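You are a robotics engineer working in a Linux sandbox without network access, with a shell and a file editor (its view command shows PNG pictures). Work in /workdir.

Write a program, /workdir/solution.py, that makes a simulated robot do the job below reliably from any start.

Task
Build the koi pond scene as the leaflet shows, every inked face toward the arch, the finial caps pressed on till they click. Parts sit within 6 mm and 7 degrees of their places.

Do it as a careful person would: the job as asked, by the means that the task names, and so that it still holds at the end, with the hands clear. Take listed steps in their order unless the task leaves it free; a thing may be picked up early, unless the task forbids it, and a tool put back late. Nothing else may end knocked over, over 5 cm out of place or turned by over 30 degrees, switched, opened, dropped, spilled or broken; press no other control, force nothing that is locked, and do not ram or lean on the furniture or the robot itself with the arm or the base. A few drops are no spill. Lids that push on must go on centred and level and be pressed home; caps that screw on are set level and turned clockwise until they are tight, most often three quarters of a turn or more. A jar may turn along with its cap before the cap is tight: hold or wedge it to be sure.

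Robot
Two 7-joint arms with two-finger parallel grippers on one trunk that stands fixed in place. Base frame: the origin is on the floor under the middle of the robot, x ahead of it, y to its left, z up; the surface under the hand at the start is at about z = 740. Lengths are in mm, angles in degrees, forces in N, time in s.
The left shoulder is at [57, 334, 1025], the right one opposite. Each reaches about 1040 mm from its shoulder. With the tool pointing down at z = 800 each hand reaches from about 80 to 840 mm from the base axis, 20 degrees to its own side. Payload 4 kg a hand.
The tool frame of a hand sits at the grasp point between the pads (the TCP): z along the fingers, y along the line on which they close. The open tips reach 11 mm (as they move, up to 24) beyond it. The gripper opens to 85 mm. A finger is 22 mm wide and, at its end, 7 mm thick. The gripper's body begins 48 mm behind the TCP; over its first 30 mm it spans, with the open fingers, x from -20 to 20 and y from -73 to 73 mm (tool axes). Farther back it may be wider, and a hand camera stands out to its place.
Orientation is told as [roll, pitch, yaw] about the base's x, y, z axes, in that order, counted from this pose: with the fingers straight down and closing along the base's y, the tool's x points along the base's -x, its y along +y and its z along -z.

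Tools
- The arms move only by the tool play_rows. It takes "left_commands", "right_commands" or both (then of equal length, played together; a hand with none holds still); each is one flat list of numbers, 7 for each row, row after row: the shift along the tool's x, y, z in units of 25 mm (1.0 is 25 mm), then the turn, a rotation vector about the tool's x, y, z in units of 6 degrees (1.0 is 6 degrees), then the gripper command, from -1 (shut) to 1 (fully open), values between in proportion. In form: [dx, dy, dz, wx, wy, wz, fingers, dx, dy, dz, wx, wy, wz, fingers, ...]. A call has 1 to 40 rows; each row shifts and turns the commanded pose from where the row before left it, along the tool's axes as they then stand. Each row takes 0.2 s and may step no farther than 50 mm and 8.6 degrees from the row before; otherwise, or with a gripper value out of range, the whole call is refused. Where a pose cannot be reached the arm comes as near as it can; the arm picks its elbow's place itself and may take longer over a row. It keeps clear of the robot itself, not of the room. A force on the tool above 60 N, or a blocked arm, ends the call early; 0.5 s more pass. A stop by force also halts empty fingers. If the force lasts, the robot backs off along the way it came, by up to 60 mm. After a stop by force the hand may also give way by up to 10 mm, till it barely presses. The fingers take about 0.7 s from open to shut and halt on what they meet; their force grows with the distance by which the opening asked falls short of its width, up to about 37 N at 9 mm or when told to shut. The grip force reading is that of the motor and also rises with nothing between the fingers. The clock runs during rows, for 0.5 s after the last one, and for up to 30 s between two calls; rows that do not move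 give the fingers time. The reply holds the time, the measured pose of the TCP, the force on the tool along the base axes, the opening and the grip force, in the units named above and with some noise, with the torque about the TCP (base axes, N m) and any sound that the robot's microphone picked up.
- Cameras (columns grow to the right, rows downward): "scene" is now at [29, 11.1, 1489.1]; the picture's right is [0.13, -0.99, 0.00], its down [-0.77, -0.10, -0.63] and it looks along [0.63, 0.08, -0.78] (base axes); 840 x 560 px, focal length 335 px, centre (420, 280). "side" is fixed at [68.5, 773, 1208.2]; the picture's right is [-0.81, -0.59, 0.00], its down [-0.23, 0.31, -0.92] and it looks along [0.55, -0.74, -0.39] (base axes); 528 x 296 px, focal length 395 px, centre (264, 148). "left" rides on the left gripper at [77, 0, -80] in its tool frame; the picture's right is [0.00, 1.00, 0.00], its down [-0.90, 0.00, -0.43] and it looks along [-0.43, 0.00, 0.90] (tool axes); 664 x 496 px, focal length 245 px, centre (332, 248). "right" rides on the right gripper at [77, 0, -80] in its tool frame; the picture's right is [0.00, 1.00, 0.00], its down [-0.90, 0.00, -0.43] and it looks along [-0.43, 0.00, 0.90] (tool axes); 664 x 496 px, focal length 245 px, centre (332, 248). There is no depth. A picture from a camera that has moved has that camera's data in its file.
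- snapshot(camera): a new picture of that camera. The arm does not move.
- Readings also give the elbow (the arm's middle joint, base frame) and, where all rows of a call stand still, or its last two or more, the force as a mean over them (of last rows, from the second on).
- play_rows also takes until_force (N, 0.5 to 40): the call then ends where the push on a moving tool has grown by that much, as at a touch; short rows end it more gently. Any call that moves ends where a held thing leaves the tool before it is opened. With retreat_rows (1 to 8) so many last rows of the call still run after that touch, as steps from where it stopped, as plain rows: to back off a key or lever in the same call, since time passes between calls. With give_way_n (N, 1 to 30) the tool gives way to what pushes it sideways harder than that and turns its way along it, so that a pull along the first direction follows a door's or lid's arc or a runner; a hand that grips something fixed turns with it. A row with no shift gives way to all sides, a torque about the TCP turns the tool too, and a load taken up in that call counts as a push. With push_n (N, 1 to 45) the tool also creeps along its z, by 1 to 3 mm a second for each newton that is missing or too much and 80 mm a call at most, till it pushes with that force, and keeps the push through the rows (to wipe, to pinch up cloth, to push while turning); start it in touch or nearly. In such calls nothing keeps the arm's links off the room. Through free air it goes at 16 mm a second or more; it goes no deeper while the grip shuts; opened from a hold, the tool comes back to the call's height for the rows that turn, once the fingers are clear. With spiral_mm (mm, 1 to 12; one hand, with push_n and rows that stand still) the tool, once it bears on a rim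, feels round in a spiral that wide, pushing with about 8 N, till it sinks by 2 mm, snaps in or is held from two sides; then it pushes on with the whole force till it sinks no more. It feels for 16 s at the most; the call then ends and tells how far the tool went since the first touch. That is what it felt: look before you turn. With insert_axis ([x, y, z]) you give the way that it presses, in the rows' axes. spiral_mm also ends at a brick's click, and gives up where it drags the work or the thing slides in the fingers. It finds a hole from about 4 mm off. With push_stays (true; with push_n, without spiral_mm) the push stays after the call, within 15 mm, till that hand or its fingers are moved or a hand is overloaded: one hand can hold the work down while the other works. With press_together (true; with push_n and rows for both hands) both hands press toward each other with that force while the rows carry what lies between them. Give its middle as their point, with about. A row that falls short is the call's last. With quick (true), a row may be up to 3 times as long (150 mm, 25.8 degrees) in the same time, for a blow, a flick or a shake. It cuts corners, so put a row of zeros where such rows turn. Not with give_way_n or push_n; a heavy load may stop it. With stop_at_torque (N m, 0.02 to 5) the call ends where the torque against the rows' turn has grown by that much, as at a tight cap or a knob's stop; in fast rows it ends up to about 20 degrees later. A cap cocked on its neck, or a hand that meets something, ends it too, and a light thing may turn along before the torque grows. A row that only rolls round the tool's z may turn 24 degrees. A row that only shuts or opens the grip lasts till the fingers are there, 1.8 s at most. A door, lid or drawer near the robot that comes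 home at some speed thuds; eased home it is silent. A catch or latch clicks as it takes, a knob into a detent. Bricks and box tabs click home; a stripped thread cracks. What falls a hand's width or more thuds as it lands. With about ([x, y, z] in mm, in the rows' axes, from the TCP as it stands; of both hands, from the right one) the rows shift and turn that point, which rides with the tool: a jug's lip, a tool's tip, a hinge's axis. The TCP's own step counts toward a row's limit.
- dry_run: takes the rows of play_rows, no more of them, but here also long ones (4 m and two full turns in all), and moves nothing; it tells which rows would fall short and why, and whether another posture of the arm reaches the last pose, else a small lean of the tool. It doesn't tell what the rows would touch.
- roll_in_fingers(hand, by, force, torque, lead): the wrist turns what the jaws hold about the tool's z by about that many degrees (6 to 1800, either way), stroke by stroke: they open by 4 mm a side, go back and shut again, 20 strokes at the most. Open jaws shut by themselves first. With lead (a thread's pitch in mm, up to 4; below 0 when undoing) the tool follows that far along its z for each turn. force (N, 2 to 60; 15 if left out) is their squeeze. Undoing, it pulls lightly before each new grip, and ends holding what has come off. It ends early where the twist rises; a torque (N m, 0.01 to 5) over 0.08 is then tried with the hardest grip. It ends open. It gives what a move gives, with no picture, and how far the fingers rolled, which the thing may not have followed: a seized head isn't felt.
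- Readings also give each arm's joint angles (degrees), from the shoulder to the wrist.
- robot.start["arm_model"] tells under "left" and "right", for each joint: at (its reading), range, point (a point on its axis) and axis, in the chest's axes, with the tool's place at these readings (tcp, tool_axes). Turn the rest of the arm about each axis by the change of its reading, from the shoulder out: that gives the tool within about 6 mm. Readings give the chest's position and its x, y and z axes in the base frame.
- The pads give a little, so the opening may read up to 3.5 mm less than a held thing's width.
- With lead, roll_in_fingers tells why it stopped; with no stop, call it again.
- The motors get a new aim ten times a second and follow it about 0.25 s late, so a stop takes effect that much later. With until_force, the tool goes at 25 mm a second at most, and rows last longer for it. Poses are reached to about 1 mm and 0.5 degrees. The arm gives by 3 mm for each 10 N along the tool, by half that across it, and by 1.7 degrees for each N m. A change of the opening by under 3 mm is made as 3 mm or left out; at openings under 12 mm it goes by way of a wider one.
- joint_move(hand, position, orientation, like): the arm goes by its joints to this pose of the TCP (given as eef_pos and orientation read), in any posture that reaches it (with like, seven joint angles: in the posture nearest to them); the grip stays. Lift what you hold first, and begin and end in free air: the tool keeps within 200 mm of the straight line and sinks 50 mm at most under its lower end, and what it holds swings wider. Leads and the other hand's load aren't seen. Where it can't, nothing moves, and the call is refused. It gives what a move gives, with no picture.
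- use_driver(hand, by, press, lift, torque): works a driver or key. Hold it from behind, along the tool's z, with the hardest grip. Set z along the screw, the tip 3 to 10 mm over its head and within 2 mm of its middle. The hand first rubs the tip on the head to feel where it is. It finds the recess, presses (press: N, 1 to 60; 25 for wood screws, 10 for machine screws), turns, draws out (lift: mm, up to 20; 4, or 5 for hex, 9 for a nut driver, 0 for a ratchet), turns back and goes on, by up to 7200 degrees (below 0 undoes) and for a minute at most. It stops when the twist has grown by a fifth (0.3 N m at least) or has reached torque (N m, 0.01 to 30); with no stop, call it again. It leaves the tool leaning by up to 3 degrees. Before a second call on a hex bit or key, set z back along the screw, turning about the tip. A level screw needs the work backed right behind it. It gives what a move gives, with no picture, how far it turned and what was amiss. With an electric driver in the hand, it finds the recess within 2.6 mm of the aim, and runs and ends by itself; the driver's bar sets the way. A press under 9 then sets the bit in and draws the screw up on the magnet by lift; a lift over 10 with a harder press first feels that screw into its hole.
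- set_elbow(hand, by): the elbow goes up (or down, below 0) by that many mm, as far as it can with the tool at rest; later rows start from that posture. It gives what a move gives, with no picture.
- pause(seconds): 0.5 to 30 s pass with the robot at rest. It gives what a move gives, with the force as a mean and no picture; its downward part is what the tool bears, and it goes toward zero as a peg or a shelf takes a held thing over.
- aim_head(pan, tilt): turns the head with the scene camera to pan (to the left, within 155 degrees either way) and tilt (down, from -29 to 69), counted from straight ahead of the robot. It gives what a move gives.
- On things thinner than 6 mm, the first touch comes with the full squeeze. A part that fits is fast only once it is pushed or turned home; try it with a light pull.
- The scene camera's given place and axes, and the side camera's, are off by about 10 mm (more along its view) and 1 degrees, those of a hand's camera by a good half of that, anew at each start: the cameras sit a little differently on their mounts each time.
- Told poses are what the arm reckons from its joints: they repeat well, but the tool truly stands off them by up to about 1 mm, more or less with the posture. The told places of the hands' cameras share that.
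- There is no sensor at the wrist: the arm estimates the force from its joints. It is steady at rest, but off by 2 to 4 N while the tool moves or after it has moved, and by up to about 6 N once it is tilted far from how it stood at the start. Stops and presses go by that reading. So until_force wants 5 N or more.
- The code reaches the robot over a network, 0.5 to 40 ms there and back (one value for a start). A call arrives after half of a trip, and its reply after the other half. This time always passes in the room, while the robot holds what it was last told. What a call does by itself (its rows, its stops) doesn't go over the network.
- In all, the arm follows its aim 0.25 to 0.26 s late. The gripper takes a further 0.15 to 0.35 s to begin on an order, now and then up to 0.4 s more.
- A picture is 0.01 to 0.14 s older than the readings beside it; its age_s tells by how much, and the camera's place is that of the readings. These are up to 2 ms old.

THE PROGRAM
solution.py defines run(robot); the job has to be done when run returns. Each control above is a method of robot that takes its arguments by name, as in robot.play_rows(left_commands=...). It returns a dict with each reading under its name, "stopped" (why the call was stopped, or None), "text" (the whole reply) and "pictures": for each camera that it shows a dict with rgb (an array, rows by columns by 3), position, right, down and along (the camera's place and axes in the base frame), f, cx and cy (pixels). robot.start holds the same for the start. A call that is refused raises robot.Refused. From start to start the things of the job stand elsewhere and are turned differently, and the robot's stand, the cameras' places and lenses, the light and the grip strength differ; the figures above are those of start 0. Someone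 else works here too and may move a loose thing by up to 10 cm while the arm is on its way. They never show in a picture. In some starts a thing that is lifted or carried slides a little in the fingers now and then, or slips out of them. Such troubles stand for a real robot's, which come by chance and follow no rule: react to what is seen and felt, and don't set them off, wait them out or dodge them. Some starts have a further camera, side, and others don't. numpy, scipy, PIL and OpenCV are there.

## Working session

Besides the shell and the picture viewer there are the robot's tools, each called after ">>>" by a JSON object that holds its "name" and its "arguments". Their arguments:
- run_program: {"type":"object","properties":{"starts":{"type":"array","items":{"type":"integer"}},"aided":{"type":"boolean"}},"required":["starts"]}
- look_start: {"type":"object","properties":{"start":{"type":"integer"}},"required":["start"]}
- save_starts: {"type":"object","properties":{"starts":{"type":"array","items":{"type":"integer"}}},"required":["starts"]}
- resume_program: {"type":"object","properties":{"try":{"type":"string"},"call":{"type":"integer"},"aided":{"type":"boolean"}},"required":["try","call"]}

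Start 0 reads:
time_s: 0.0
left_eef_pos: [470.8, 272.6, 1095.5]
left_orientation: [-0.2, -0.1, 0.3]
left_wrist_force: [0.0, 0.0, 0.0]
left_ft_torque: [0.0, 0.0, 0.0]
left_opening: 85.1
left_grasp_force: 0.0
left_joint angles: [-33.3, 24.9, -64.3, 79.8, 22.2, 88.7, 150.6]
left_elbow: [198.8, 431.9, 1409.0]
right_eef_pos: [518.0, -164.7, 1039.0]
right_orientation: [-0.1, 0.0, 0.0]
right_wrist_force: [0.0, 0.0, 0.0]
right_ft_torque: [0.0, 0.0, 0.0]
right_opening: 85.1
right_grasp_force: 0.1
right_joint angles: [-5.9, 31.5, -45.1, 74.4, 21.9, 82.8, 142.5]
right_elbow: [274.0, -359.0, 1386.0]
chest position: [-0.1, 0.1, 1024.8]
chest axes: [[1.0, 0.0, 0.0], [0.0, 1.0, 0.0], [0.0, 0.0, 1.0]]
head pan, tilt: [7.5, 50.9]
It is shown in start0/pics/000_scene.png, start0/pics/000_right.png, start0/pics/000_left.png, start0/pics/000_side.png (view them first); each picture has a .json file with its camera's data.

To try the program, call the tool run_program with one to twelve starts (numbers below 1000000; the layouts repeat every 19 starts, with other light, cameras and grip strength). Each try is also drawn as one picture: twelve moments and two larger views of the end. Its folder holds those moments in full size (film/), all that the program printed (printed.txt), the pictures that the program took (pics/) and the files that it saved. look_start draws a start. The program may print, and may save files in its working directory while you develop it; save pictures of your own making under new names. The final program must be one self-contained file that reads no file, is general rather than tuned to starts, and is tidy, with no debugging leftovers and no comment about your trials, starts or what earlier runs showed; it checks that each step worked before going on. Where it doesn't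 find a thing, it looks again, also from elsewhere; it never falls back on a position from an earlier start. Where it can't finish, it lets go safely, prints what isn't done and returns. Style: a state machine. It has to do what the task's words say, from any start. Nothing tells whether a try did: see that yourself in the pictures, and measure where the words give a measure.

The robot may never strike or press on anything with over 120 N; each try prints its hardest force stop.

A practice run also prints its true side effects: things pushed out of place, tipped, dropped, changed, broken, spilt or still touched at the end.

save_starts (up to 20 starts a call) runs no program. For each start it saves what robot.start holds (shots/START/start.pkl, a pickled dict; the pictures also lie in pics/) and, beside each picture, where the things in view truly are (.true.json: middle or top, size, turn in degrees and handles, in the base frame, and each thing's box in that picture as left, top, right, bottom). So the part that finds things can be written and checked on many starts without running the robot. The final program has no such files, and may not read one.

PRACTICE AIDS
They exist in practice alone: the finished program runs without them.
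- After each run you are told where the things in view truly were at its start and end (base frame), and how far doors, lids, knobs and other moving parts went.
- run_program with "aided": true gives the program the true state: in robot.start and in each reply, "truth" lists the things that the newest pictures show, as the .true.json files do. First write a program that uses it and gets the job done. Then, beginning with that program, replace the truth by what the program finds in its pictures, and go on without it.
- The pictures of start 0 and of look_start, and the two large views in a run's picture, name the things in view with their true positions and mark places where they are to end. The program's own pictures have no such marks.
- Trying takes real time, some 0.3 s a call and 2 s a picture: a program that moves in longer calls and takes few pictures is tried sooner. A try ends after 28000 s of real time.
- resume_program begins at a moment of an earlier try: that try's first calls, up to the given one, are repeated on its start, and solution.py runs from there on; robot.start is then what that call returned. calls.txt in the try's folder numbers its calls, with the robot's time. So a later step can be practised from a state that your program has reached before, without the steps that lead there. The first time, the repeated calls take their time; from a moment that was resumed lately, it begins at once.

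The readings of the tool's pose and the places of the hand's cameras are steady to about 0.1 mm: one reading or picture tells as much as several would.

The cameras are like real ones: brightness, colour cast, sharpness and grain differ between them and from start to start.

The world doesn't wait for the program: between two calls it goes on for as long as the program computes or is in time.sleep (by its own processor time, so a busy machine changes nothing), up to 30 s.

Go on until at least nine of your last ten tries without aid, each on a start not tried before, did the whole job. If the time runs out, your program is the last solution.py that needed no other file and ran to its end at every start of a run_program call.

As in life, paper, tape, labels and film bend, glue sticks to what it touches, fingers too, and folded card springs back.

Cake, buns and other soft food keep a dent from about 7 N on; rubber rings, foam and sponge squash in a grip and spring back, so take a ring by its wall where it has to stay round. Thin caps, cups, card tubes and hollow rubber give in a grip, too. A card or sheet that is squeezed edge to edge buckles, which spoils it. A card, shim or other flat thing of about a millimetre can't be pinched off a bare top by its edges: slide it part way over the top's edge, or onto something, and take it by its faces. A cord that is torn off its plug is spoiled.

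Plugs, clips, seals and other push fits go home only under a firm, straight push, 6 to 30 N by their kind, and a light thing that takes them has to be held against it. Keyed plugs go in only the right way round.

```bash
cd /workdir; ls -laR . | head -50; cat start0/pics/*.json; nproc; free -g; python3 -c "import numpy, scipy, cv2, PIL; print(numpy.__version__, scipy.__version__, cv2.__version__, PIL.__version__)"; python3 --version
```

```text
.:
total 16
drwxr-xr-x  4 agent agent 4096 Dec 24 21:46 .
drwxr-xr-x 22 root  root  4096 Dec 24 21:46 ..
drwxr-xr-x  2 agent agent 4096 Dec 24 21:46 pics
drwxr-xr-x  3 agent agent 4096 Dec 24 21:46 start0

./pics:
total 8
drwxr-xr-x 2 agent agent 4096 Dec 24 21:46 .
drwxr-xr-x 4 agent agent 4096 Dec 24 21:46 ..

./start0:
total 12
drwxr-xr-x 3 agent agent 4096 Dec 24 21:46 .
drwxr-xr-x 4 agent agent 4096 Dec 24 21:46 ..
drwxr-xr-x 2 agent agent 4096 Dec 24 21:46 pics

./start0/pics:
total 1804
drwxr-xr-x 2 agent agent   4096 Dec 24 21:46 .
drwxr-xr-x 3 agent agent   4096 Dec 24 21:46 ..
-rw-r--r-- 1 agent agent    195 Jan  1  1970 000_left.json
-rw-r--r-- 1 agent agent 415943 Jan  1  1970 000_left.png
-rw-r--r-- 1 agent agent    195 Jan  1  1970 000_right.json
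-rw-r--r-- 1 agent agent 451045 Jan  1  1970 000_right.png
-rw-r--r-- 1 agent agent    193 Jan  1  1970 000_scene.json
-rw-r--r-- 1 agent agent 707500 Jan  1  1970 000_scene.png
-rw-r--r-- 1 agent agent    196 Jan  1  1970 000_side.json
-rw-r--r-- 1 agent agent 239400 Jan  1  1970 000_side.png
{"position": [394.1, 271.5, 1174.0], "right": [-0.0045, 1.0, -0.0061], "down": [0.9018, 0.0066, 0.4323], "along": [0.4323, -0.0036, -0.9017], "f": 244.6, "cx": 332.0, "cy": 248.0, "age_s": 0.017}{"position": [440.9, -164.3, 1119.0], "right": [0.0003, 1.0, -0.0025], "down": [0.9027, 0.0009, 0.4301], "along": [0.4301, -0.0023, -0.9027], "f": 244.6, "cx": 332.0, "cy": 248.0, "age_s": 0.028}{"position": [29.0, 11.1, 1489.1], "right": [0.1298, -0.9915, 0.0], "down": [-0.769, -0.1006, -0.6312], "along": [0.6259, 0.0819, -0.7756], "f": 334.7, "cx": 420.0, "cy": 280.0, "age_s": 0.017}{"position": [68.5, 773.0, 1208.2], "right": [-0.8053, -0.5929, 0.0], "down": [-0.2292, 0.3112, -0.9223], "along": [0.5468, -0.7427, -0.3865], "f": 395.2, "cx": 264.0, "cy": 148.0, "age_s": 0.109}2
               total        used        free      shared  buff/cache   available
Mem:               3           0           3           0           0           3
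Swap:              0           0           0
2.3.5 1.16.1 4.12.0 12.3.0
Python 3.13.15
```

View /workdir/start0/pics/000_scene.png

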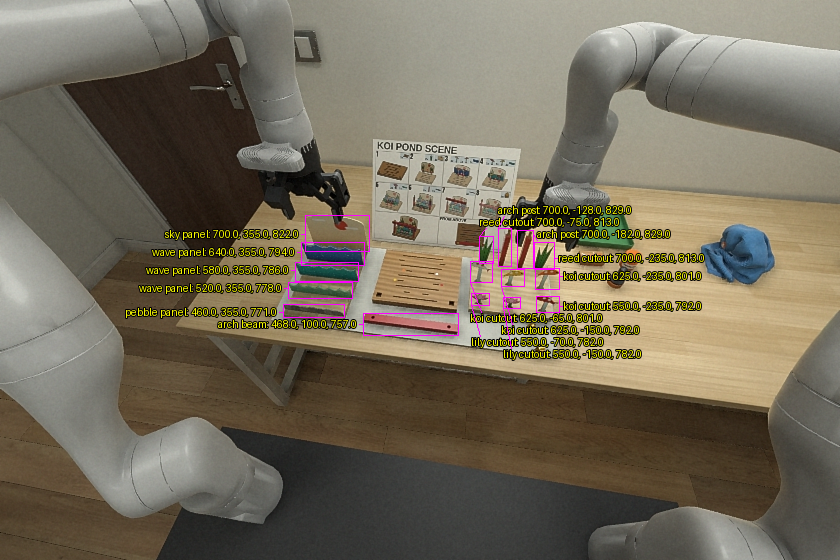

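View /workdir/start0/pics/000_right.png

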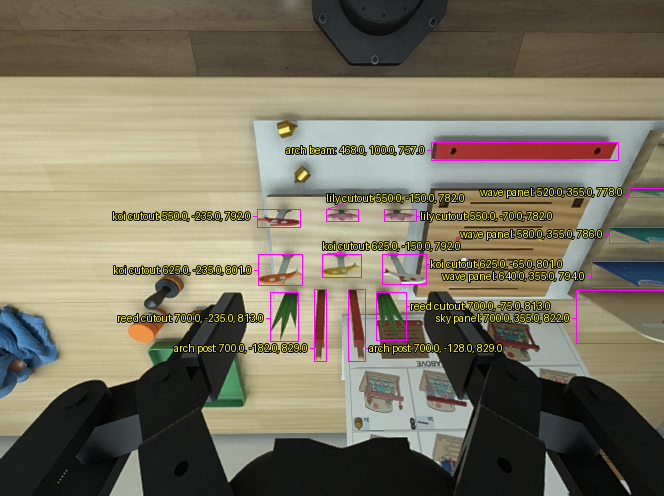

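View /workdir/start0/pics/000_left.png

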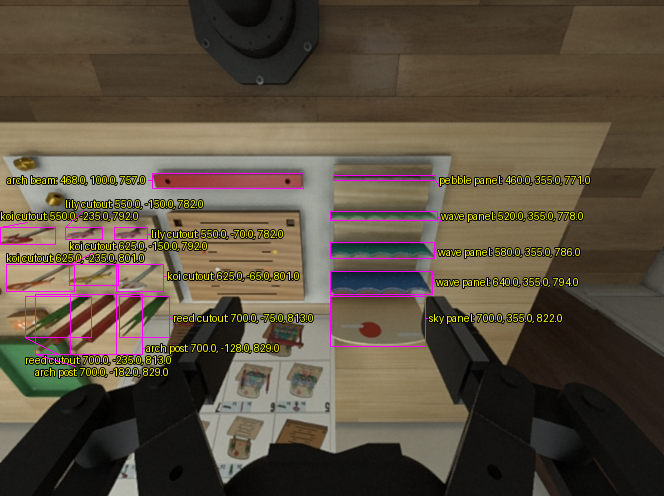

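View /workdir/start0/pics/000_side.png

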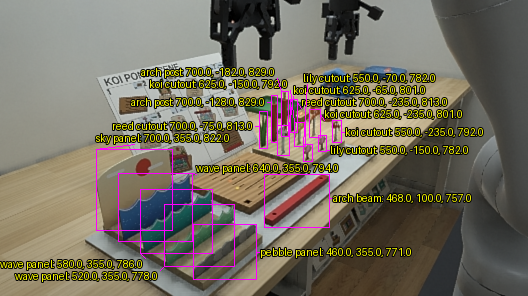

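>>> {"name": "save_starts", "arguments": {"starts": [0,1,2,3,4,5,6,7,8,9,10,11,12,13,14,15,16,17,18]}}

```text
shots/0: start.pkl, pics/000_scene.true.json, pics/000_right.true.json, pics/000_left.true.json, pics/000_side.true.json
shots/1: start.pkl, pics/000_scene.true.json, pics/000_right.true.json, pics/000_left.true.json, pics/000_side.true.json
shots/2: start.pkl, pics/000_scene.true.json, pics/000_right.true.json, pics/000_left.true.json, pics/000_side.true.json
shots/3: start.pkl, pics/000_scene.true.json, pics/000_right.true.json, pics/000_left.true.json, pics/000_side.true.json
shots/4: start.pkl, pics/000_scene.true.json, pics/000_right.true.json, pics/000_left.true.json, pics/000_side.true.json
shots/5: start.pkl, pics/000_scene.true.json, pics/000_right.true.json, pics/000_left.true.json, pics/000_side.true.json
shots/6: start.pkl, pics/000_scene.true.json, pics/000_right.true.json, pics/000_left.true.json, pics/000_side.true.json
shots/7: start.pkl, pics/000_scene.true.json, pics/000_right.true.json, pics/000_left.true.json, pics/000_side.true.json
shots/8: start.pkl, pics/000_scene.true.json, pics/000_right.true.json, pics/000_left.true.json, pics/000_side.true.json
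shots/9: start.pkl, pics/000_scene.true.json, pics/000_right.true.json, pics/000_left.true.json, pics/000_side.true.json
shots/10: start.pkl, pics/000_scene.true.json, pics/000_right.true.json, pics/000_left.true.json, pics/000_side.true.json
shots/11: start.pkl, pics/000_scene.true.json, pics/000_right.true.json, pics/000_left.true.json, pics/000_side.true.json
shots/12: start.pkl, pics/000_scene.true.json, pics/000_right.true.json, pics/000_left.true.json, pics/000_side.true.json
shots/13: start.pkl, pics/000_scene.true.json, pics/000_right.true.json, pics/000_left.true.json, pics/000_side.true.json
shots/14: start.pkl, pics/000_scene.true.json, pics/000_right.true.json, pics/000_left.true.json, pics/000_side.true.json
shots/15: start.pkl, pics/000_scene.true.json, pics/000_right.true.json, pics/000_left.true.json, pics/000_side.true.json
shots/16: start.pkl, pics/000_scene.true.json, pics/000_right.true.json, pics/000_left.true.json, pics/000_side.true.json
shots/17: start.pkl, pics/000_scene.true.json, pics/000_right.true.json, pics/000_left.true.json, pics/000_side.true.json
shots/18: start.pkl, pics/000_scene.true.json, pics/000_right.true.json, pics/000_left.true.json, pics/000_side.true.json
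```

```bash
cd /workdir; ls -la shots/0 shots/0/pics; cat shots/0/pics/000_scene.true.json; echo; python3 -c "
import pickle
d=pickle.load(open('shots/0/start.pkl','rb'))
for k,v in d.items():
    if k=='pictures':
        for c,p in v.items(): print(c,{a:(b.shape if hasattr(b,'shape') else b) for a,b in p.items()})
    else: print(k,v)
"
```

```text
shots/0:
total 3784
drwxr-xr-x  3 agent agent    4096 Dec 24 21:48 .
drwxr-xr-x 21 agent agent    4096 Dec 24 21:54 ..
drwxr-xr-x  2 agent agent    4096 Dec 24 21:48 pics
-rw-r--r--  1 agent agent 3861197 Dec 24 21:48 start.pkl

shots/0/pics:
total 1812
drwxr-xr-x 2 agent agent   4096 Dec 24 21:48 .
drwxr-xr-x 3 agent agent   4096 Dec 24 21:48 ..
-rw-r--r-- 1 agent agent    195 Jan  1  1970 000_left.json
-rw-r--r-- 1 agent agent 409440 Jan  1  1970 000_left.png
-rw-r--r-- 1 agent agent   2726 Jan  1  1970 000_left.true.json
-rw-r--r-- 1 agent agent    195 Jan  1  1970 000_right.json
-rw-r--r-- 1 agent agent 449911 Jan  1  1970 000_right.png
-rw-r--r-- 1 agent agent   2709 Jan  1  1970 000_right.true.json
-rw-r--r-- 1 agent agent    193 Jan  1  1970 000_scene.json
-rw-r--r-- 1 agent agent 724374 Jan  1  1970 000_scene.png
-rw-r--r-- 1 agent agent   2738 Jan  1  1970 000_scene.true.json
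-rw-r--r-- 1 agent agent    196 Jan  1  1970 000_side.json
-rw-r--r-- 1 agent agent 227022 Jan  1  1970 000_side.png
-rw-r--r-- 1 agent agent   2734 Jan  1  1970 000_side.true.json
{"time_s": 0.0, "things": [{"name": "sky panel", "centre": [700.0, 355.0, 822.0], "size": [172.0, 3.0, 139.0], "yaw": -90.0, "tilt": 0, "foot_top_z": [752.0, 892.0], "box": [305, 215, 369, 251]}, {"name": "reed cutout", "centre": [700.0, -75.0, 813.0], "size": [35.0, 3.0, 122.0], "yaw": -90.0, "tilt": 0, "foot_top_z": [752.0, 874.0], "box": [479, 236, 493, 263]}, {"name": "reed cutout", "centre": [700.0, -235.0, 813.0], "size": [35.0, 3.0, 122.0], "yaw": -90.0, "tilt": 0, "foot_top_z": [752.0, 874.0], "box": [534, 242, 554, 269]}, {"name": "wave panel", "centre": [640.0, 355.0, 794.0], "size": [172.0, 3.0, 84.0], "yaw": -90.0, "tilt": 0, "foot_top_z": [752.0, 836.0], "box": [301, 242, 364, 265]}, {"name": "koi cutout", "centre": [625.0, -235.0, 801.0], "size": [58.0, 3.0, 96.0], "yaw": -90.0, "tilt": 0, "foot_top_z": [752.0, 849.0], "box": [535, 268, 559, 289]}, {"name": "koi cutout", "centre": [625.0, -65.0, 801.0], "size": [58.0, 3.0, 96.0], "yaw": -90.0, "tilt": 0, "foot_top_z": [752.0, 849.0], "box": [470, 261, 492, 282]}, {"name": "wave panel", "centre": [580.0, 355.0, 786.0], "size": [172.0, 3.0, 66.0], "yaw": -90.0, "tilt": 0, "foot_top_z": [752.0, 819.0], "box": [295, 262, 358, 281]}, {"name": "koi cutout", "centre": [625.0, -150.0, 792.0], "size": [57.0, 3.0, 78.0], "yaw": -90.0, "tilt": 0, "foot_top_z": [752.0, 831.0], "box": [501, 269, 524, 286]}, {"name": "koi cutout", "centre": [550.0, -235.0, 792.0], "size": [57.0, 3.0, 78.0], "yaw": -90.0, "tilt": 0, "foot_top_z": [752.0, 831.0], "box": [536, 296, 559, 312]}, {"name": "wave panel", "centre": [520.0, 355.0, 778.0], "size": [172.0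, 3.0, 50.0], "yaw": -90.0, "tilt": 0, "foot_top_z": [752.0, 803.0], "box": [288, 282, 352, 298]}, {"name": "lily cutout", "centre": [550.0, -70.0, 782.0], "size": [44.0, 3.0, 60.0], "yaw": -90.0, "tilt": 0, "foot_top_z": [752.0, 812.0], "box": [471, 293, 489, 305]}, {"name": "lily cutout", "centre": [550.0, -150.0, 782.0], "size": [44.0, 3.0, 60.0], "yaw": -90.0, "tilt": 0, "foot_top_z": [752.0, 812.0], "box": [503, 297, 520, 308]}, {"name": "pebble panel", "centre": [460.0, 355.0, 771.0], "size": [161.0, 3.0, 38.0], "yaw": -90.0, "tilt": 0, "foot_top_z": [752.0, 790.0], "box": [283, 304, 344, 317]}, {"name": "arch post", "centre": [700.0, -128.0, 829.0], "size": [14.0, 14.0, 154.0], "yaw": -90.0, "tilt": 0, "foot_top_z": [752.0, 906.0], "box": [498, 228, 511, 266]}, {"name": "arch post", "centre": [700.0, -182.0, 829.0], "size": [14.0, 14.0, 154.0], "yaw": -90.0, "tilt": 0, "foot_top_z": [752.0, 906.0], "box": [517, 230, 533, 268]}, {"name": "arch beam", "centre": [468.0, 100.0, 757.0], "size": [244.0, 22.0, 16.0], "yaw": -90.0, "tilt": 0, "foot_top_z": [749.0, 765.0], "box": [363, 313, 458, 335]}]}
stopped None
text time_s: 0.0
left_eef_pos: [470.8, 272.6, 1095.5]
left_orientation: [-0.2, -0.1, 0.3]
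left_wrist_force: [0.0, 0.0, 0.0]
left_ft_torque: [0.0, 0.0, 0.0]
left_opening: 85.1
left_grasp_force: 0.0
left_joint angles: [-33.3, 24.9, -64.3, 79.8, 22.2, 88.7, 150.6]
left_elbow: [198.8, 431.9, 1409.0]
right_eef_pos: [518.0, -164.7, 1039.0]
right_orientation: [-0.1, 0.0, 0.0]
right_wrist_force: [0.0, 0.0, 0.0]
right_ft_torque: [0.0, 0.0, 0.0]
right_opening: 85.1
right_grasp_force: 0.1
right_joint angles: [-5.9, 31.5, -45.1, 74.4, 21.9, 82.8, 142.5]
right_elbow: [274.0, -359.0, 1386.0]
chest position: [-0.1, 0.1, 1024.8]
chest axes: [[1.0, 0.0, 0.0], [0.0, 1.0, 0.0], [0.0, 0.0, 1.0]]
head pan, tilt: [7.5, 50.9]
time_s 0.0
left_eef_pos [470.8, 272.6, 1095.5]
left_orientation [-0.2, -0.1, 0.3]
left_wrist_force [0.0, 0.0, 0.0]
left_ft_torque [0.0, 0.0, 0.0]
left_opening 85.1
left_grasp_force 0.0
left_joint angles [-33.3, 24.9, -64.3, 79.8, 22.2, 88.7, 150.6]
left_elbow [198.8, 431.9, 1409.0]
right_eef_pos [518.0, -164.7, 1039.0]
right_orientation [-0.1, 0.0, 0.0]
right_wrist_force [0.0, 0.0, 0.0]
right_ft_torque [0.0, 0.0, 0.0]
right_opening 85.1
right_grasp_force 0.1
right_joint angles [-5.9, 31.5, -45.1, 74.4, 21.9, 82.8, 142.5]
right_elbow [274.0, -359.0, 1386.0]
chest position [-0.1, 0.1, 1024.8]
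chest axes [[1.0, 0.0, 0.0], [0.0, 1.0, 0.0], [0.0, 0.0, 1.0]]
head pan, tilt [7.5, 50.9]
scene {'position': (3,), 'right': (3,), 'down': (3,), 'along': (3,), 'f': 334.7, 'cx': 420.0, 'cy': 280.0, 'age_s': 0.017, 'rgb': (560, 840, 3)}
right {'position': (3,), 'right': (3,), 'down': (3,), 'along': (3,), 'f': 244.6, 'cx': 332.0, 'cy': 248.0, 'age_s': 0.028, 'rgb': (496, 664, 3)}
left {'position': (3,), 'right': (3,), 'down': (3,), 'along': (3,), 'f': 244.6, 'cx': 332.0, 'cy': 248.0, 'age_s': 0.017, 'rgb': (496, 664, 3)}
side {'position': (3,), 'right': (3,), 'down': (3,), 'along': (3,), 'f': 395.2, 'cx': 264.0, 'cy': 148.0, 'age_s': 0.109, 'rgb': (296, 528, 3)}
arm_model {'left': {'at': [-33.35, 24.91, -64.26, 79.83, 22.16, 88.65, 150.6], 'range': [[-175.0, 175.0], [-126.0, 126.0], [-175.0, 175.0], [2.0, 145.0], [-175.0, 175.0], [-117.0, 117.0], [-175.0, 175.0]], 'point': [[60.0, 330.0, -128.4], [57.0, 334.5, 0.0], [127.6, 388.5, 190.8], [198.8, 432.1, 384.0], [378.0, 325.5, 382.3], [470.4, 273.8, 380.2], [470.7, 273.0, 212.7]], 'axis': [[0.0, 0.0, -1.0], [-0.5497, 0.8354, 0.0], [0.3519, 0.2316, 0.9069], [0.4437, 0.8119, -0.3795], [0.8734, -0.4866, -0.02], [0.4867, 0.8736, -0.0026], [0.0019, -0.004, -1.0]], 'slides': [False, False, False, False, False, False, False], 'tcp': [470.9, 272.4, 70.7], 'tool_axes': [[-1.0, -0.0049, -0.0019], [-0.0049, 1.0, -0.004], [0.0019, -0.004, -1.0]]}, 'right': {'at': [-5.92, 31.53, -45.09, 74.37, 21.94, 82.83, 142.51], 'range': [[-175.0, 175.0], [-126.0, 126.0], [-175.0, 175.0], [2.0, 145.0], [-175.0, 175.0], [-117.0, 117.0], [-175.0, 175.0]], 'point': [[60.0, -330.0, -128.4], [59.4, -335.3, 0.0], [168.2, -353.0, 179.3], [274.3, -359.5, 361.0], [434.9, -228.7, 337.1], [518.2, -164.5, 323.8], [518.0, -164.6, 156.4]], 'axis': [[0.0, 0.0, 1.0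], [0.1031, 0.9947, 0.0], [-0.5201, 0.0539, -0.8524], [-0.5277, 0.7644, 0.3703], [-0.7868, -0.6042, 0.1259], [-0.6091, 0.7931, -0.0004], [0.0006, 0.001, 1.0]], 'slides': [False, False, False, False, False, False, False], 'tcp': [517.9, -164.7, 14.3], 'tool_axes': [[-1.0, -0.0006, 0.0006], [-0.0006, 1.0, -0.001], [-0.0006, -0.001, -1.0]]}}
```

```bash
cd /workdir; mkdir -p tmp; python3 -c "
import pickle,json,numpy as np
from PIL import Image
ims=[]
for s in range(19):
    d=pickle.load(open(f'shots/{s}/start.pkl','rb'))
    ims.append(d['scene']['rgb'])
    t=json.load(open(f'shots/{s}/pics/000_scene.true.json'))
    print(s,d['left_eef_pos'],d['right_eef_pos'],d['head pan, tilt'],d['chest position'],'side' in d, d['scene']['f'],d['left']['f'],d['right']['f'], d['scene']['rgb'].shape, d['left']['rgb'].shape)
    if s<6:
      for th in t['things']: print('    ',th['name'],th['centre'],th['size'],th['yaw'],th['tilt'],th['foot_top_z'])
for k in range(0,19,6):
    sub=ims[k:k+6]
    while len(sub)<6: sub.append(np.zeros_like(ims[0]))
    Image.fromarray(np.vstack([np.hstack(sub[i:i+2]) for i in (0,2,4)])).save(f'tmp/m{k}.png')
"
```

```text
Traceback (most recent call last):
  File "<string>", line 7, in <module>
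    ims.append(d['scene']['rgb'])
               ~^^^^^^^^^
KeyError: 'scene'
```

View /workdir/tmp/m0.png

```text
The path /workdir/tmp/m0.png does not exist. Please provide a valid path.
```

```bash
cd /workdir; mkdir -p tmp; python3 -c "
import pickle,json,numpy as np
from PIL import Image
ims=[]
for s in range(19):
    d=pickle.load(open(f'shots/{s}/start.pkl','rb'))
    P=d['pictures']
    ims.append(P['scene']['rgb'])
    t=json.load(open(f'shots/{s}/pics/000_scene.true.json'))
    print(s,d['left_eef_pos'],d['right_eef_pos'],d['head pan, tilt'],d['chest position'],'side' in P, P['scene']['f'],P['left']['f'],P['right']['f'], P['scene']['rgb'].shape, P['left']['rgb'].shape)
    if s<6:
      for th in t['things']: print('    ',th['name'],th['centre'],th['size'],th['yaw'],th['tilt'],th['foot_top_z'])
for k in range(0,19,6):
    sub=ims[k:k+6]
    while len(sub)<6: sub.append(np.zeros_like(ims[0]))
    Image.fromarray(np.vstack([np.hstack(sub[i:i+2]) for i in (0,2,4)])).save(f'tmp/m{k}.png')
"
```

```text
0 [470.8, 272.6, 1095.5] [518.0, -164.7, 1039.0] [7.5, 50.9] [-0.1, 0.1, 1024.8] True 334.7 244.6 244.6 (560, 840, 3) (496, 664, 3)
     sky panel [700.0, 355.0, 822.0] [172.0, 3.0, 139.0] -90.0 0 [752.0, 892.0]
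     reed cutout [700.0, -75.0, 813.0] [35.0, 3.0, 122.0] -90.0 0 [752.0, 874.0]
     reed cutout [700.0, -235.0, 813.0] [35.0, 3.0, 122.0] -90.0 0 [752.0, 874.0]
     wave panel [640.0, 355.0, 794.0] [172.0, 3.0, 84.0] -90.0 0 [752.0, 836.0]
     koi cutout [625.0, -235.0, 801.0] [58.0, 3.0, 96.0] -90.0 0 [752.0, 849.0]
     koi cutout [625.0, -65.0, 801.0] [58.0, 3.0, 96.0] -90.0 0 [752.0, 849.0]
     wave panel [580.0, 355.0, 786.0] [172.0, 3.0, 66.0] -90.0 0 [752.0, 819.0]
     koi cutout [625.0, -150.0, 792.0] [57.0, 3.0, 78.0] -90.0 0 [752.0, 831.0]
     koi cutout [550.0, -235.0, 792.0] [57.0, 3.0, 78.0] -90.0 0 [752.0, 831.0]
     wave panel [520.0, 355.0, 778.0] [172.0, 3.0, 50.0] -90.0 0 [752.0, 803.0]
     lily cutout [550.0, -70.0, 782.0] [44.0, 3.0, 60.0] -90.0 0 [752.0, 812.0]
     lily cutout [550.0, -150.0, 782.0] [44.0, 3.0, 60.0] -90.0 0 [752.0, 812.0]
     pebble panel [460.0, 355.0, 771.0] [161.0, 3.0, 38.0] -90.0 0 [752.0, 790.0]
     arch post [700.0, -128.0, 829.0] [14.0, 14.0, 154.0] -90.0 0 [752.0, 906.0]
     arch post [700.0, -182.0, 829.0] [14.0, 14.0, 154.0] -90.0 0 [752.0, 906.0]
     arch beam [468.0, 100.0, 757.0] [244.0, 22.0, 16.0] -90.0 0 [749.0, 765.0]
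1 [426.7, 169.7, 1080.1] [461.0, -288.1, 1052.5] [3.9, 56.9] [-0.2, 0.1, 1024.8] True 436.4 244.6 244.6 (560, 840, 3) (496, 664, 3)
     sky panel [650.0, 305.0, 822.0] [172.0, 3.0, 139.0] -90.0 0 [752.0, 892.0]
     reed cutout [650.0, -124.0, 813.0] [35.0, 3.0, 122.0] -90.0 0 [752.0, 874.0]
     reed cutout [650.0, -284.0, 813.0] [35.0, 3.0, 122.0] -90.0 0 [752.0, 874.0]
     wave panel [590.0, 305.0, 794.0] [172.0, 3.0, 84.0] -90.0 0 [752.0, 836.0]
     koi cutout [575.0, -285.0, 801.0] [58.0, 3.0, 96.0] -90.0 0 [752.0, 849.0]
     koi cutout [575.0, -115.0, 801.0] [58.0, 3.0, 96.0] -90.0 0 [752.0, 849.0]
     wave panel [530.0, 305.0, 786.0] [172.0, 3.0, 66.0] -90.0 0 [752.0, 819.0]
     koi cutout [575.0, -199.0, 792.0] [57.0, 3.0, 78.0] -90.0 0 [752.0, 831.0]
     koi cutout [500.0, -285.0, 792.0] [57.0, 3.0, 78.0] -90.0 0 [752.0, 831.0]
     wave panel [470.0, 305.0, 778.0] [172.0, 3.0, 50.0] -90.0 0 [752.0, 803.0]
     lily cutout [500.0, -120.0, 782.0] [44.0, 3.0, 60.0] -90.0 0 [752.0, 812.0]
     lily cutout [500.0, -200.0, 782.0] [44.0, 3.0, 60.0] -90.0 0 [752.0, 812.0]
     pebble panel [410.0, 305.0, 771.0] [161.0, 3.0, 38.0] -90.0 0 [752.0, 790.0]
     arch post [650.0, -178.0, 829.0] [14.0, 14.0, 154.0] -90.0 0 [752.0, 906.0]
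     arch post [650.0, -232.0, 829.0] [14.0, 14.0, 154.0] -90.0 0 [752.0, 906.0]
     arch beam [395.0, 5.0, 757.0] [244.0, 22.0, 16.0] 74.0 0 [749.0, 765.0]
2 [426.0, 173.2, 1076.1] [461.8, -286.3, 1070.3] [4.7, 50.8] [-0.2, -0.1, 1024.8] True 355.4 244.6 244.6 (560, 840, 3) (496, 664, 3)
     sky panel [700.0, 255.0, 822.0] [172.0, 3.0, 139.0] -90.0 0 [752.0, 892.0]
     reed cutout [700.0, -174.0, 813.0] [35.0, 3.0, 122.0] -90.0 0 [752.0, 874.0]
     reed cutout [700.0, -334.0, 813.0] [35.0, 3.0, 122.0] -90.0 0 [752.0, 874.0]
     wave panel [640.0, 255.0, 794.0] [172.0, 3.0, 84.0] -90.0 0 [752.0, 836.0]
     koi cutout [625.0, -335.0, 801.0] [58.0, 3.0, 96.0] -90.0 0 [752.0, 849.0]
     koi cutout [625.0, -165.0, 801.0] [58.0, 3.0, 96.0] -90.0 0 [752.0, 849.0]
     wave panel [580.0, 255.0, 786.0] [172.0, 3.0, 66.0] -90.0 0 [752.0, 819.0]
     koi cutout [625.0, -249.0, 792.0] [57.0, 3.0, 78.0] -90.0 0 [752.0, 831.0]
     koi cutout [550.0, -335.0, 792.0] [57.0, 3.0, 78.0] -90.0 0 [752.0, 831.0]
     wave panel [520.0, 255.0, 778.0] [172.0, 3.0, 50.0] -90.0 0 [752.0, 803.0]
     lily cutout [550.0, -170.0, 782.0] [44.0, 3.0, 60.0] -90.0 0 [752.0, 812.0]
     lily cutout [550.0, -250.0, 782.0] [44.0, 3.0, 60.0] -90.0 0 [752.0, 812.0]
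     pebble panel [460.0, 255.0, 771.0] [161.0, 3.0, 38.0] -90.0 0 [752.0, 790.0]
     arch post [700.0, -228.0, 829.0] [14.0, 14.0, 154.0] -90.0 0 [752.0, 906.0]
     arch post [700.0, -282.0, 829.0] [14.0, 14.0, 154.0] -90.0 0 [752.0, 906.0]
     arch beam [468.0, 0.0, 757.0] [244.0, 22.0, 16.0] -90.0 0 [749.0, 765.0]
3 [410.2, 208.7, 1081.6] [447.9, -103.0, 1089.4] [14.6, 50.3] [0.1, 0.0, 1024.7] True 373.7 244.6 244.6 (560, 840, 3) (496, 664, 3)
     sky panel [700.0, 405.0, 822.0] [172.0, 3.0, 139.0] -90.0 0 [752.0, 892.0]
     reed cutout [700.0, -24.0, 813.0] [35.0, 3.0, 122.0] -90.0 0 [752.0, 874.0]
     reed cutout [700.0, -184.0, 813.0] [35.0, 3.0, 122.0] -90.0 0 [752.0, 874.0]
     wave panel [640.0, 405.0, 794.0] [172.0, 3.0, 84.0] -90.0 0 [752.0, 836.0]
     koi cutout [625.0, -185.0, 801.0] [58.0, 3.0, 96.0] -90.0 0 [752.0, 849.0]
     koi cutout [625.0, -15.0, 801.0] [58.0, 3.0, 96.0] -90.0 0 [752.0, 849.0]
     wave panel [580.0, 405.0, 786.0] [172.0, 3.0, 66.0] -90.0 0 [752.0, 819.0]
     koi cutout [625.0, -99.0, 792.0] [57.0, 3.0, 78.0] -90.0 0 [752.0, 831.0]
     koi cutout [550.0, -185.0, 792.0] [57.0, 3.0, 78.0] -90.0 0 [752.0, 831.0]
     wave panel [520.0, 405.0, 778.0] [172.0, 3.0, 50.0] -90.0 0 [752.0, 803.0]
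     lily cutout [550.0, -20.0, 782.0] [44.0, 3.0, 60.0] -90.0 0 [752.0, 812.0]
     lily cutout [550.0, -100.0, 782.0] [44.0, 3.0, 60.0] -90.0 0 [752.0, 812.0]
     pebble panel [460.0, 405.0, 771.0] [161.0, 3.0, 38.0] -90.0 0 [752.0, 790.0]
     arch post [700.0, -78.0, 829.0] [14.0, 14.0, 154.0] -90.0 0 [752.0, 906.0]
     arch post [700.0, -132.0, 829.0] [14.0, 14.0, 154.0] -90.0 0 [752.0, 906.0]
     arch beam [468.0, 150.0, 757.0] [244.0, 22.0, 16.0] -90.0 0 [749.0, 765.0]
4 [449.6, 96.8, 1070.0] [508.2, -367.7, 998.0] [-1.2, 55.2] [-0.0, 0.2, 1024.7] True 420.1 244.6 244.6 (560, 840, 3) (496, 664, 3)
     sky panel [600.0, 255.0, 822.0] [172.0, 3.0, 139.0] -90.0 0 [752.0, 892.0]
     reed cutout [600.0, -174.0, 813.0] [35.0, 3.0, 122.0] -90.0 0 [752.0, 874.0]
     reed cutout [600.0, -334.0, 813.0] [35.0, 3.0, 122.0] -90.0 0 [752.0, 874.0]
     wave panel [540.0, 255.0, 794.0] [172.0, 3.0, 84.0] -90.0 0 [752.0, 836.0]
     koi cutout [525.0, -335.0, 801.0] [58.0, 3.0, 96.0] -90.0 0 [752.0, 849.0]
     koi cutout [525.0, -165.0, 801.0] [58.0, 3.0, 96.0] -90.0 0 [752.0, 849.0]
     wave panel [480.0, 255.0, 786.0] [172.0, 3.0, 66.0] -90.0 0 [752.0, 819.0]
     koi cutout [525.0, -250.0, 792.0] [57.0, 3.0, 78.0] -90.0 0 [752.0, 831.0]
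     koi cutout [450.0, -335.0, 792.0] [57.0, 3.0, 78.0] -90.0 0 [752.0, 831.0]
     wave panel [420.0, 255.0, 778.0] [172.0, 3.0, 50.0] -90.0 0 [752.0, 803.0]
     lily cutout [450.0, -170.0, 782.0] [44.0, 3.0, 60.0] -90.0 0 [752.0, 812.0]
     lily cutout [450.0, -250.0, 782.0] [44.0, 3.0, 60.0] -90.0 0 [752.0, 812.0]
     pebble panel [360.0, 255.0, 771.0] [161.0, 3.0, 38.0] -90.0 0 [752.0, 790.0]
     arch post [600.0, -228.0, 829.0] [14.0, 14.0, 154.0] -90.0 0 [752.0, 906.0]
     arch post [600.0, -282.0, 829.0] [14.0, 14.0, 154.0] -90.0 0 [752.0, 906.0]
     arch beam [368.0, 0.0, 757.0] [244.0, 22.0, 16.0] -90.0 0 [749.0, 765.0]
5 [449.1, 98.2, 1044.3] [421.0, -185.5, 1093.2] [-0.8, 57.1] [-0.0, -0.1, 1024.8] True 381.7 244.6 244.6 (560, 840, 3) (496, 664, 3)
     sky panel [650.0, 255.0, 822.0] [172.0, 3.0, 139.0] -90.0 0 [752.0, 892.0]
     reed cutout [650.0, -174.0, 813.0] [35.0, 3.0, 122.0] -90.0 0 [752.0, 874.0]
     reed cutout [650.0, -334.0, 813.0] [35.0, 3.0, 122.0] -90.0 0 [752.0, 874.0]
     wave panel [590.0, 255.0, 794.0] [172.0, 3.0, 84.0] -90.0 0 [752.0, 836.0]
     koi cutout [575.0, -335.0, 801.0] [58.0, 3.0, 96.0] -90.0 0 [752.0, 849.0]
     koi cutout [575.0, -165.0, 801.0] [58.0, 3.0, 96.0] -90.0 0 [752.0, 849.0]
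     wave panel [530.0, 255.0, 786.0] [172.0, 3.0, 66.0] -90.0 0 [752.0, 819.0]
     koi cutout [575.0, -249.0, 792.0] [57.0, 3.0, 78.0] -90.0 0 [752.0, 831.0]
     koi cutout [500.0, -335.0, 792.0] [57.0, 3.0, 78.0] -90.0 0 [752.0, 831.0]
     wave panel [470.0, 255.0, 778.0] [172.0, 3.0, 50.0] -90.0 0 [752.0, 803.0]
     lily cutout [500.0, -170.0, 782.0] [44.0, 3.0, 60.0] -90.0 0 [752.0, 812.0]
     lily cutout [500.0, -250.0, 782.0] [44.0, 3.0, 60.0] -90.0 0 [752.0, 812.0]
     pebble panel [410.0, 255.0, 771.0] [161.0, 3.0, 38.0] -90.0 0 [752.0, 790.0]
     arch post [650.0, -228.0, 829.0] [14.0, 14.0, 154.0] -90.0 0 [752.0, 906.0]
     arch post [650.0, -282.0, 829.0] [14.0, 14.0, 154.0] -90.0 0 [752.0, 906.0]
     arch beam [418.0, 0.0, 757.0] [244.0, 22.0, 16.0] -90.0 0 [749.0, 765.0]
6 [441.6, 129.9, 1095.2] [482.7, -249.3, 1029.3] [6.1, 58.4] [-0.0, -0.1, 1024.9] True 428.8 244.6 244.6 (560, 840, 3) (496, 664, 3)
7 [509.2, 188.9, 1016.1] [478.7, -257.8, 993.5] [-5.8, 55.4] [0.0, -0.0, 1024.8] True 433.3 244.6 244.6 (560, 840, 3) (496, 664, 3)
8 [422.8, 180.7, 1074.3] [419.6, -189.0, 1080.2] [-5.7, 63.4] [-0.0, -0.0, 1024.7] True 316.4 244.6 244.6 (560, 840, 3) (496, 664, 3)
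9 [439.4, 133.3, 1051.7] [304.7, -578.3, 1049.2] [2.7, 48.5] [0.1, 0.1, 1024.7] True 350.4 244.6 244.6 (560, 840, 3) (496, 664, 3)
10 [450.2, 92.1, 1073.0] [492.8, -229.7, 1049.6] [-0.2, 50.4] [0.1, 0.2, 1024.8] True 423.1 244.6 244.6 (560, 840, 3) (496, 664, 3)
11 [517.0, 301.2, 1036.4] [505.0, -199.7, 1018.9] [11.2, 56.0] [-0.1, 0.0, 1024.8] True 420.7 244.6 244.6 (560, 840, 3) (496, 664, 3)
12 [504.3, 203.7, 991.8] [516.8, -168.4, 996.5] [9.1, 58.7] [-0.0, 0.0, 1024.9] True 333.7 244.6 244.6 (560, 840, 3) (496, 664, 3)
13 [498.5, 216.8, 1006.2] [442.5, -124.6, 1078.8] [3.1, 53.9] [0.1, -0.1, 1024.8] True 349.4 244.6 244.6 (560, 840, 3) (496, 664, 3)
14 [425.9, 172.6, 1091.8] [503.1, -204.9, 1012.7] [7.9, 57.2] [0.1, 0.1, 1024.9] True 363.9 244.6 244.6 (560, 840, 3) (496, 664, 3)
15 [500.4, 293.3, 1055.6] [532.8, -107.3, 994.2] [16.2, 52.2] [0.0, 0.1, 1024.7] True 374.0 244.6 244.6 (560, 840, 3) (496, 664, 3)
16 [481.9, 251.4, 1079.7] [442.0, -126.6, 1076.3] [2.9, 53.7] [0.0, 0.0, 1024.6] True 332.8 244.6 244.6 (560, 840, 3) (496, 664, 3)
17 [541.5, 45.8, 1094.4] [523.9, -372.2, 992.2] [0.8, 57.1] [0.1, -0.1, 1024.6] True 314.4 244.6 244.6 (560, 840, 3) (496, 664, 3)
18 [477.7, 259.8, 1091.6] [438.5, -138.7, 1090.1] [8.7, 51.5] [-0.1, -0.1, 1024.7] True 366.3 244.6 244.6 (560, 840, 3) (496, 664, 3)
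```

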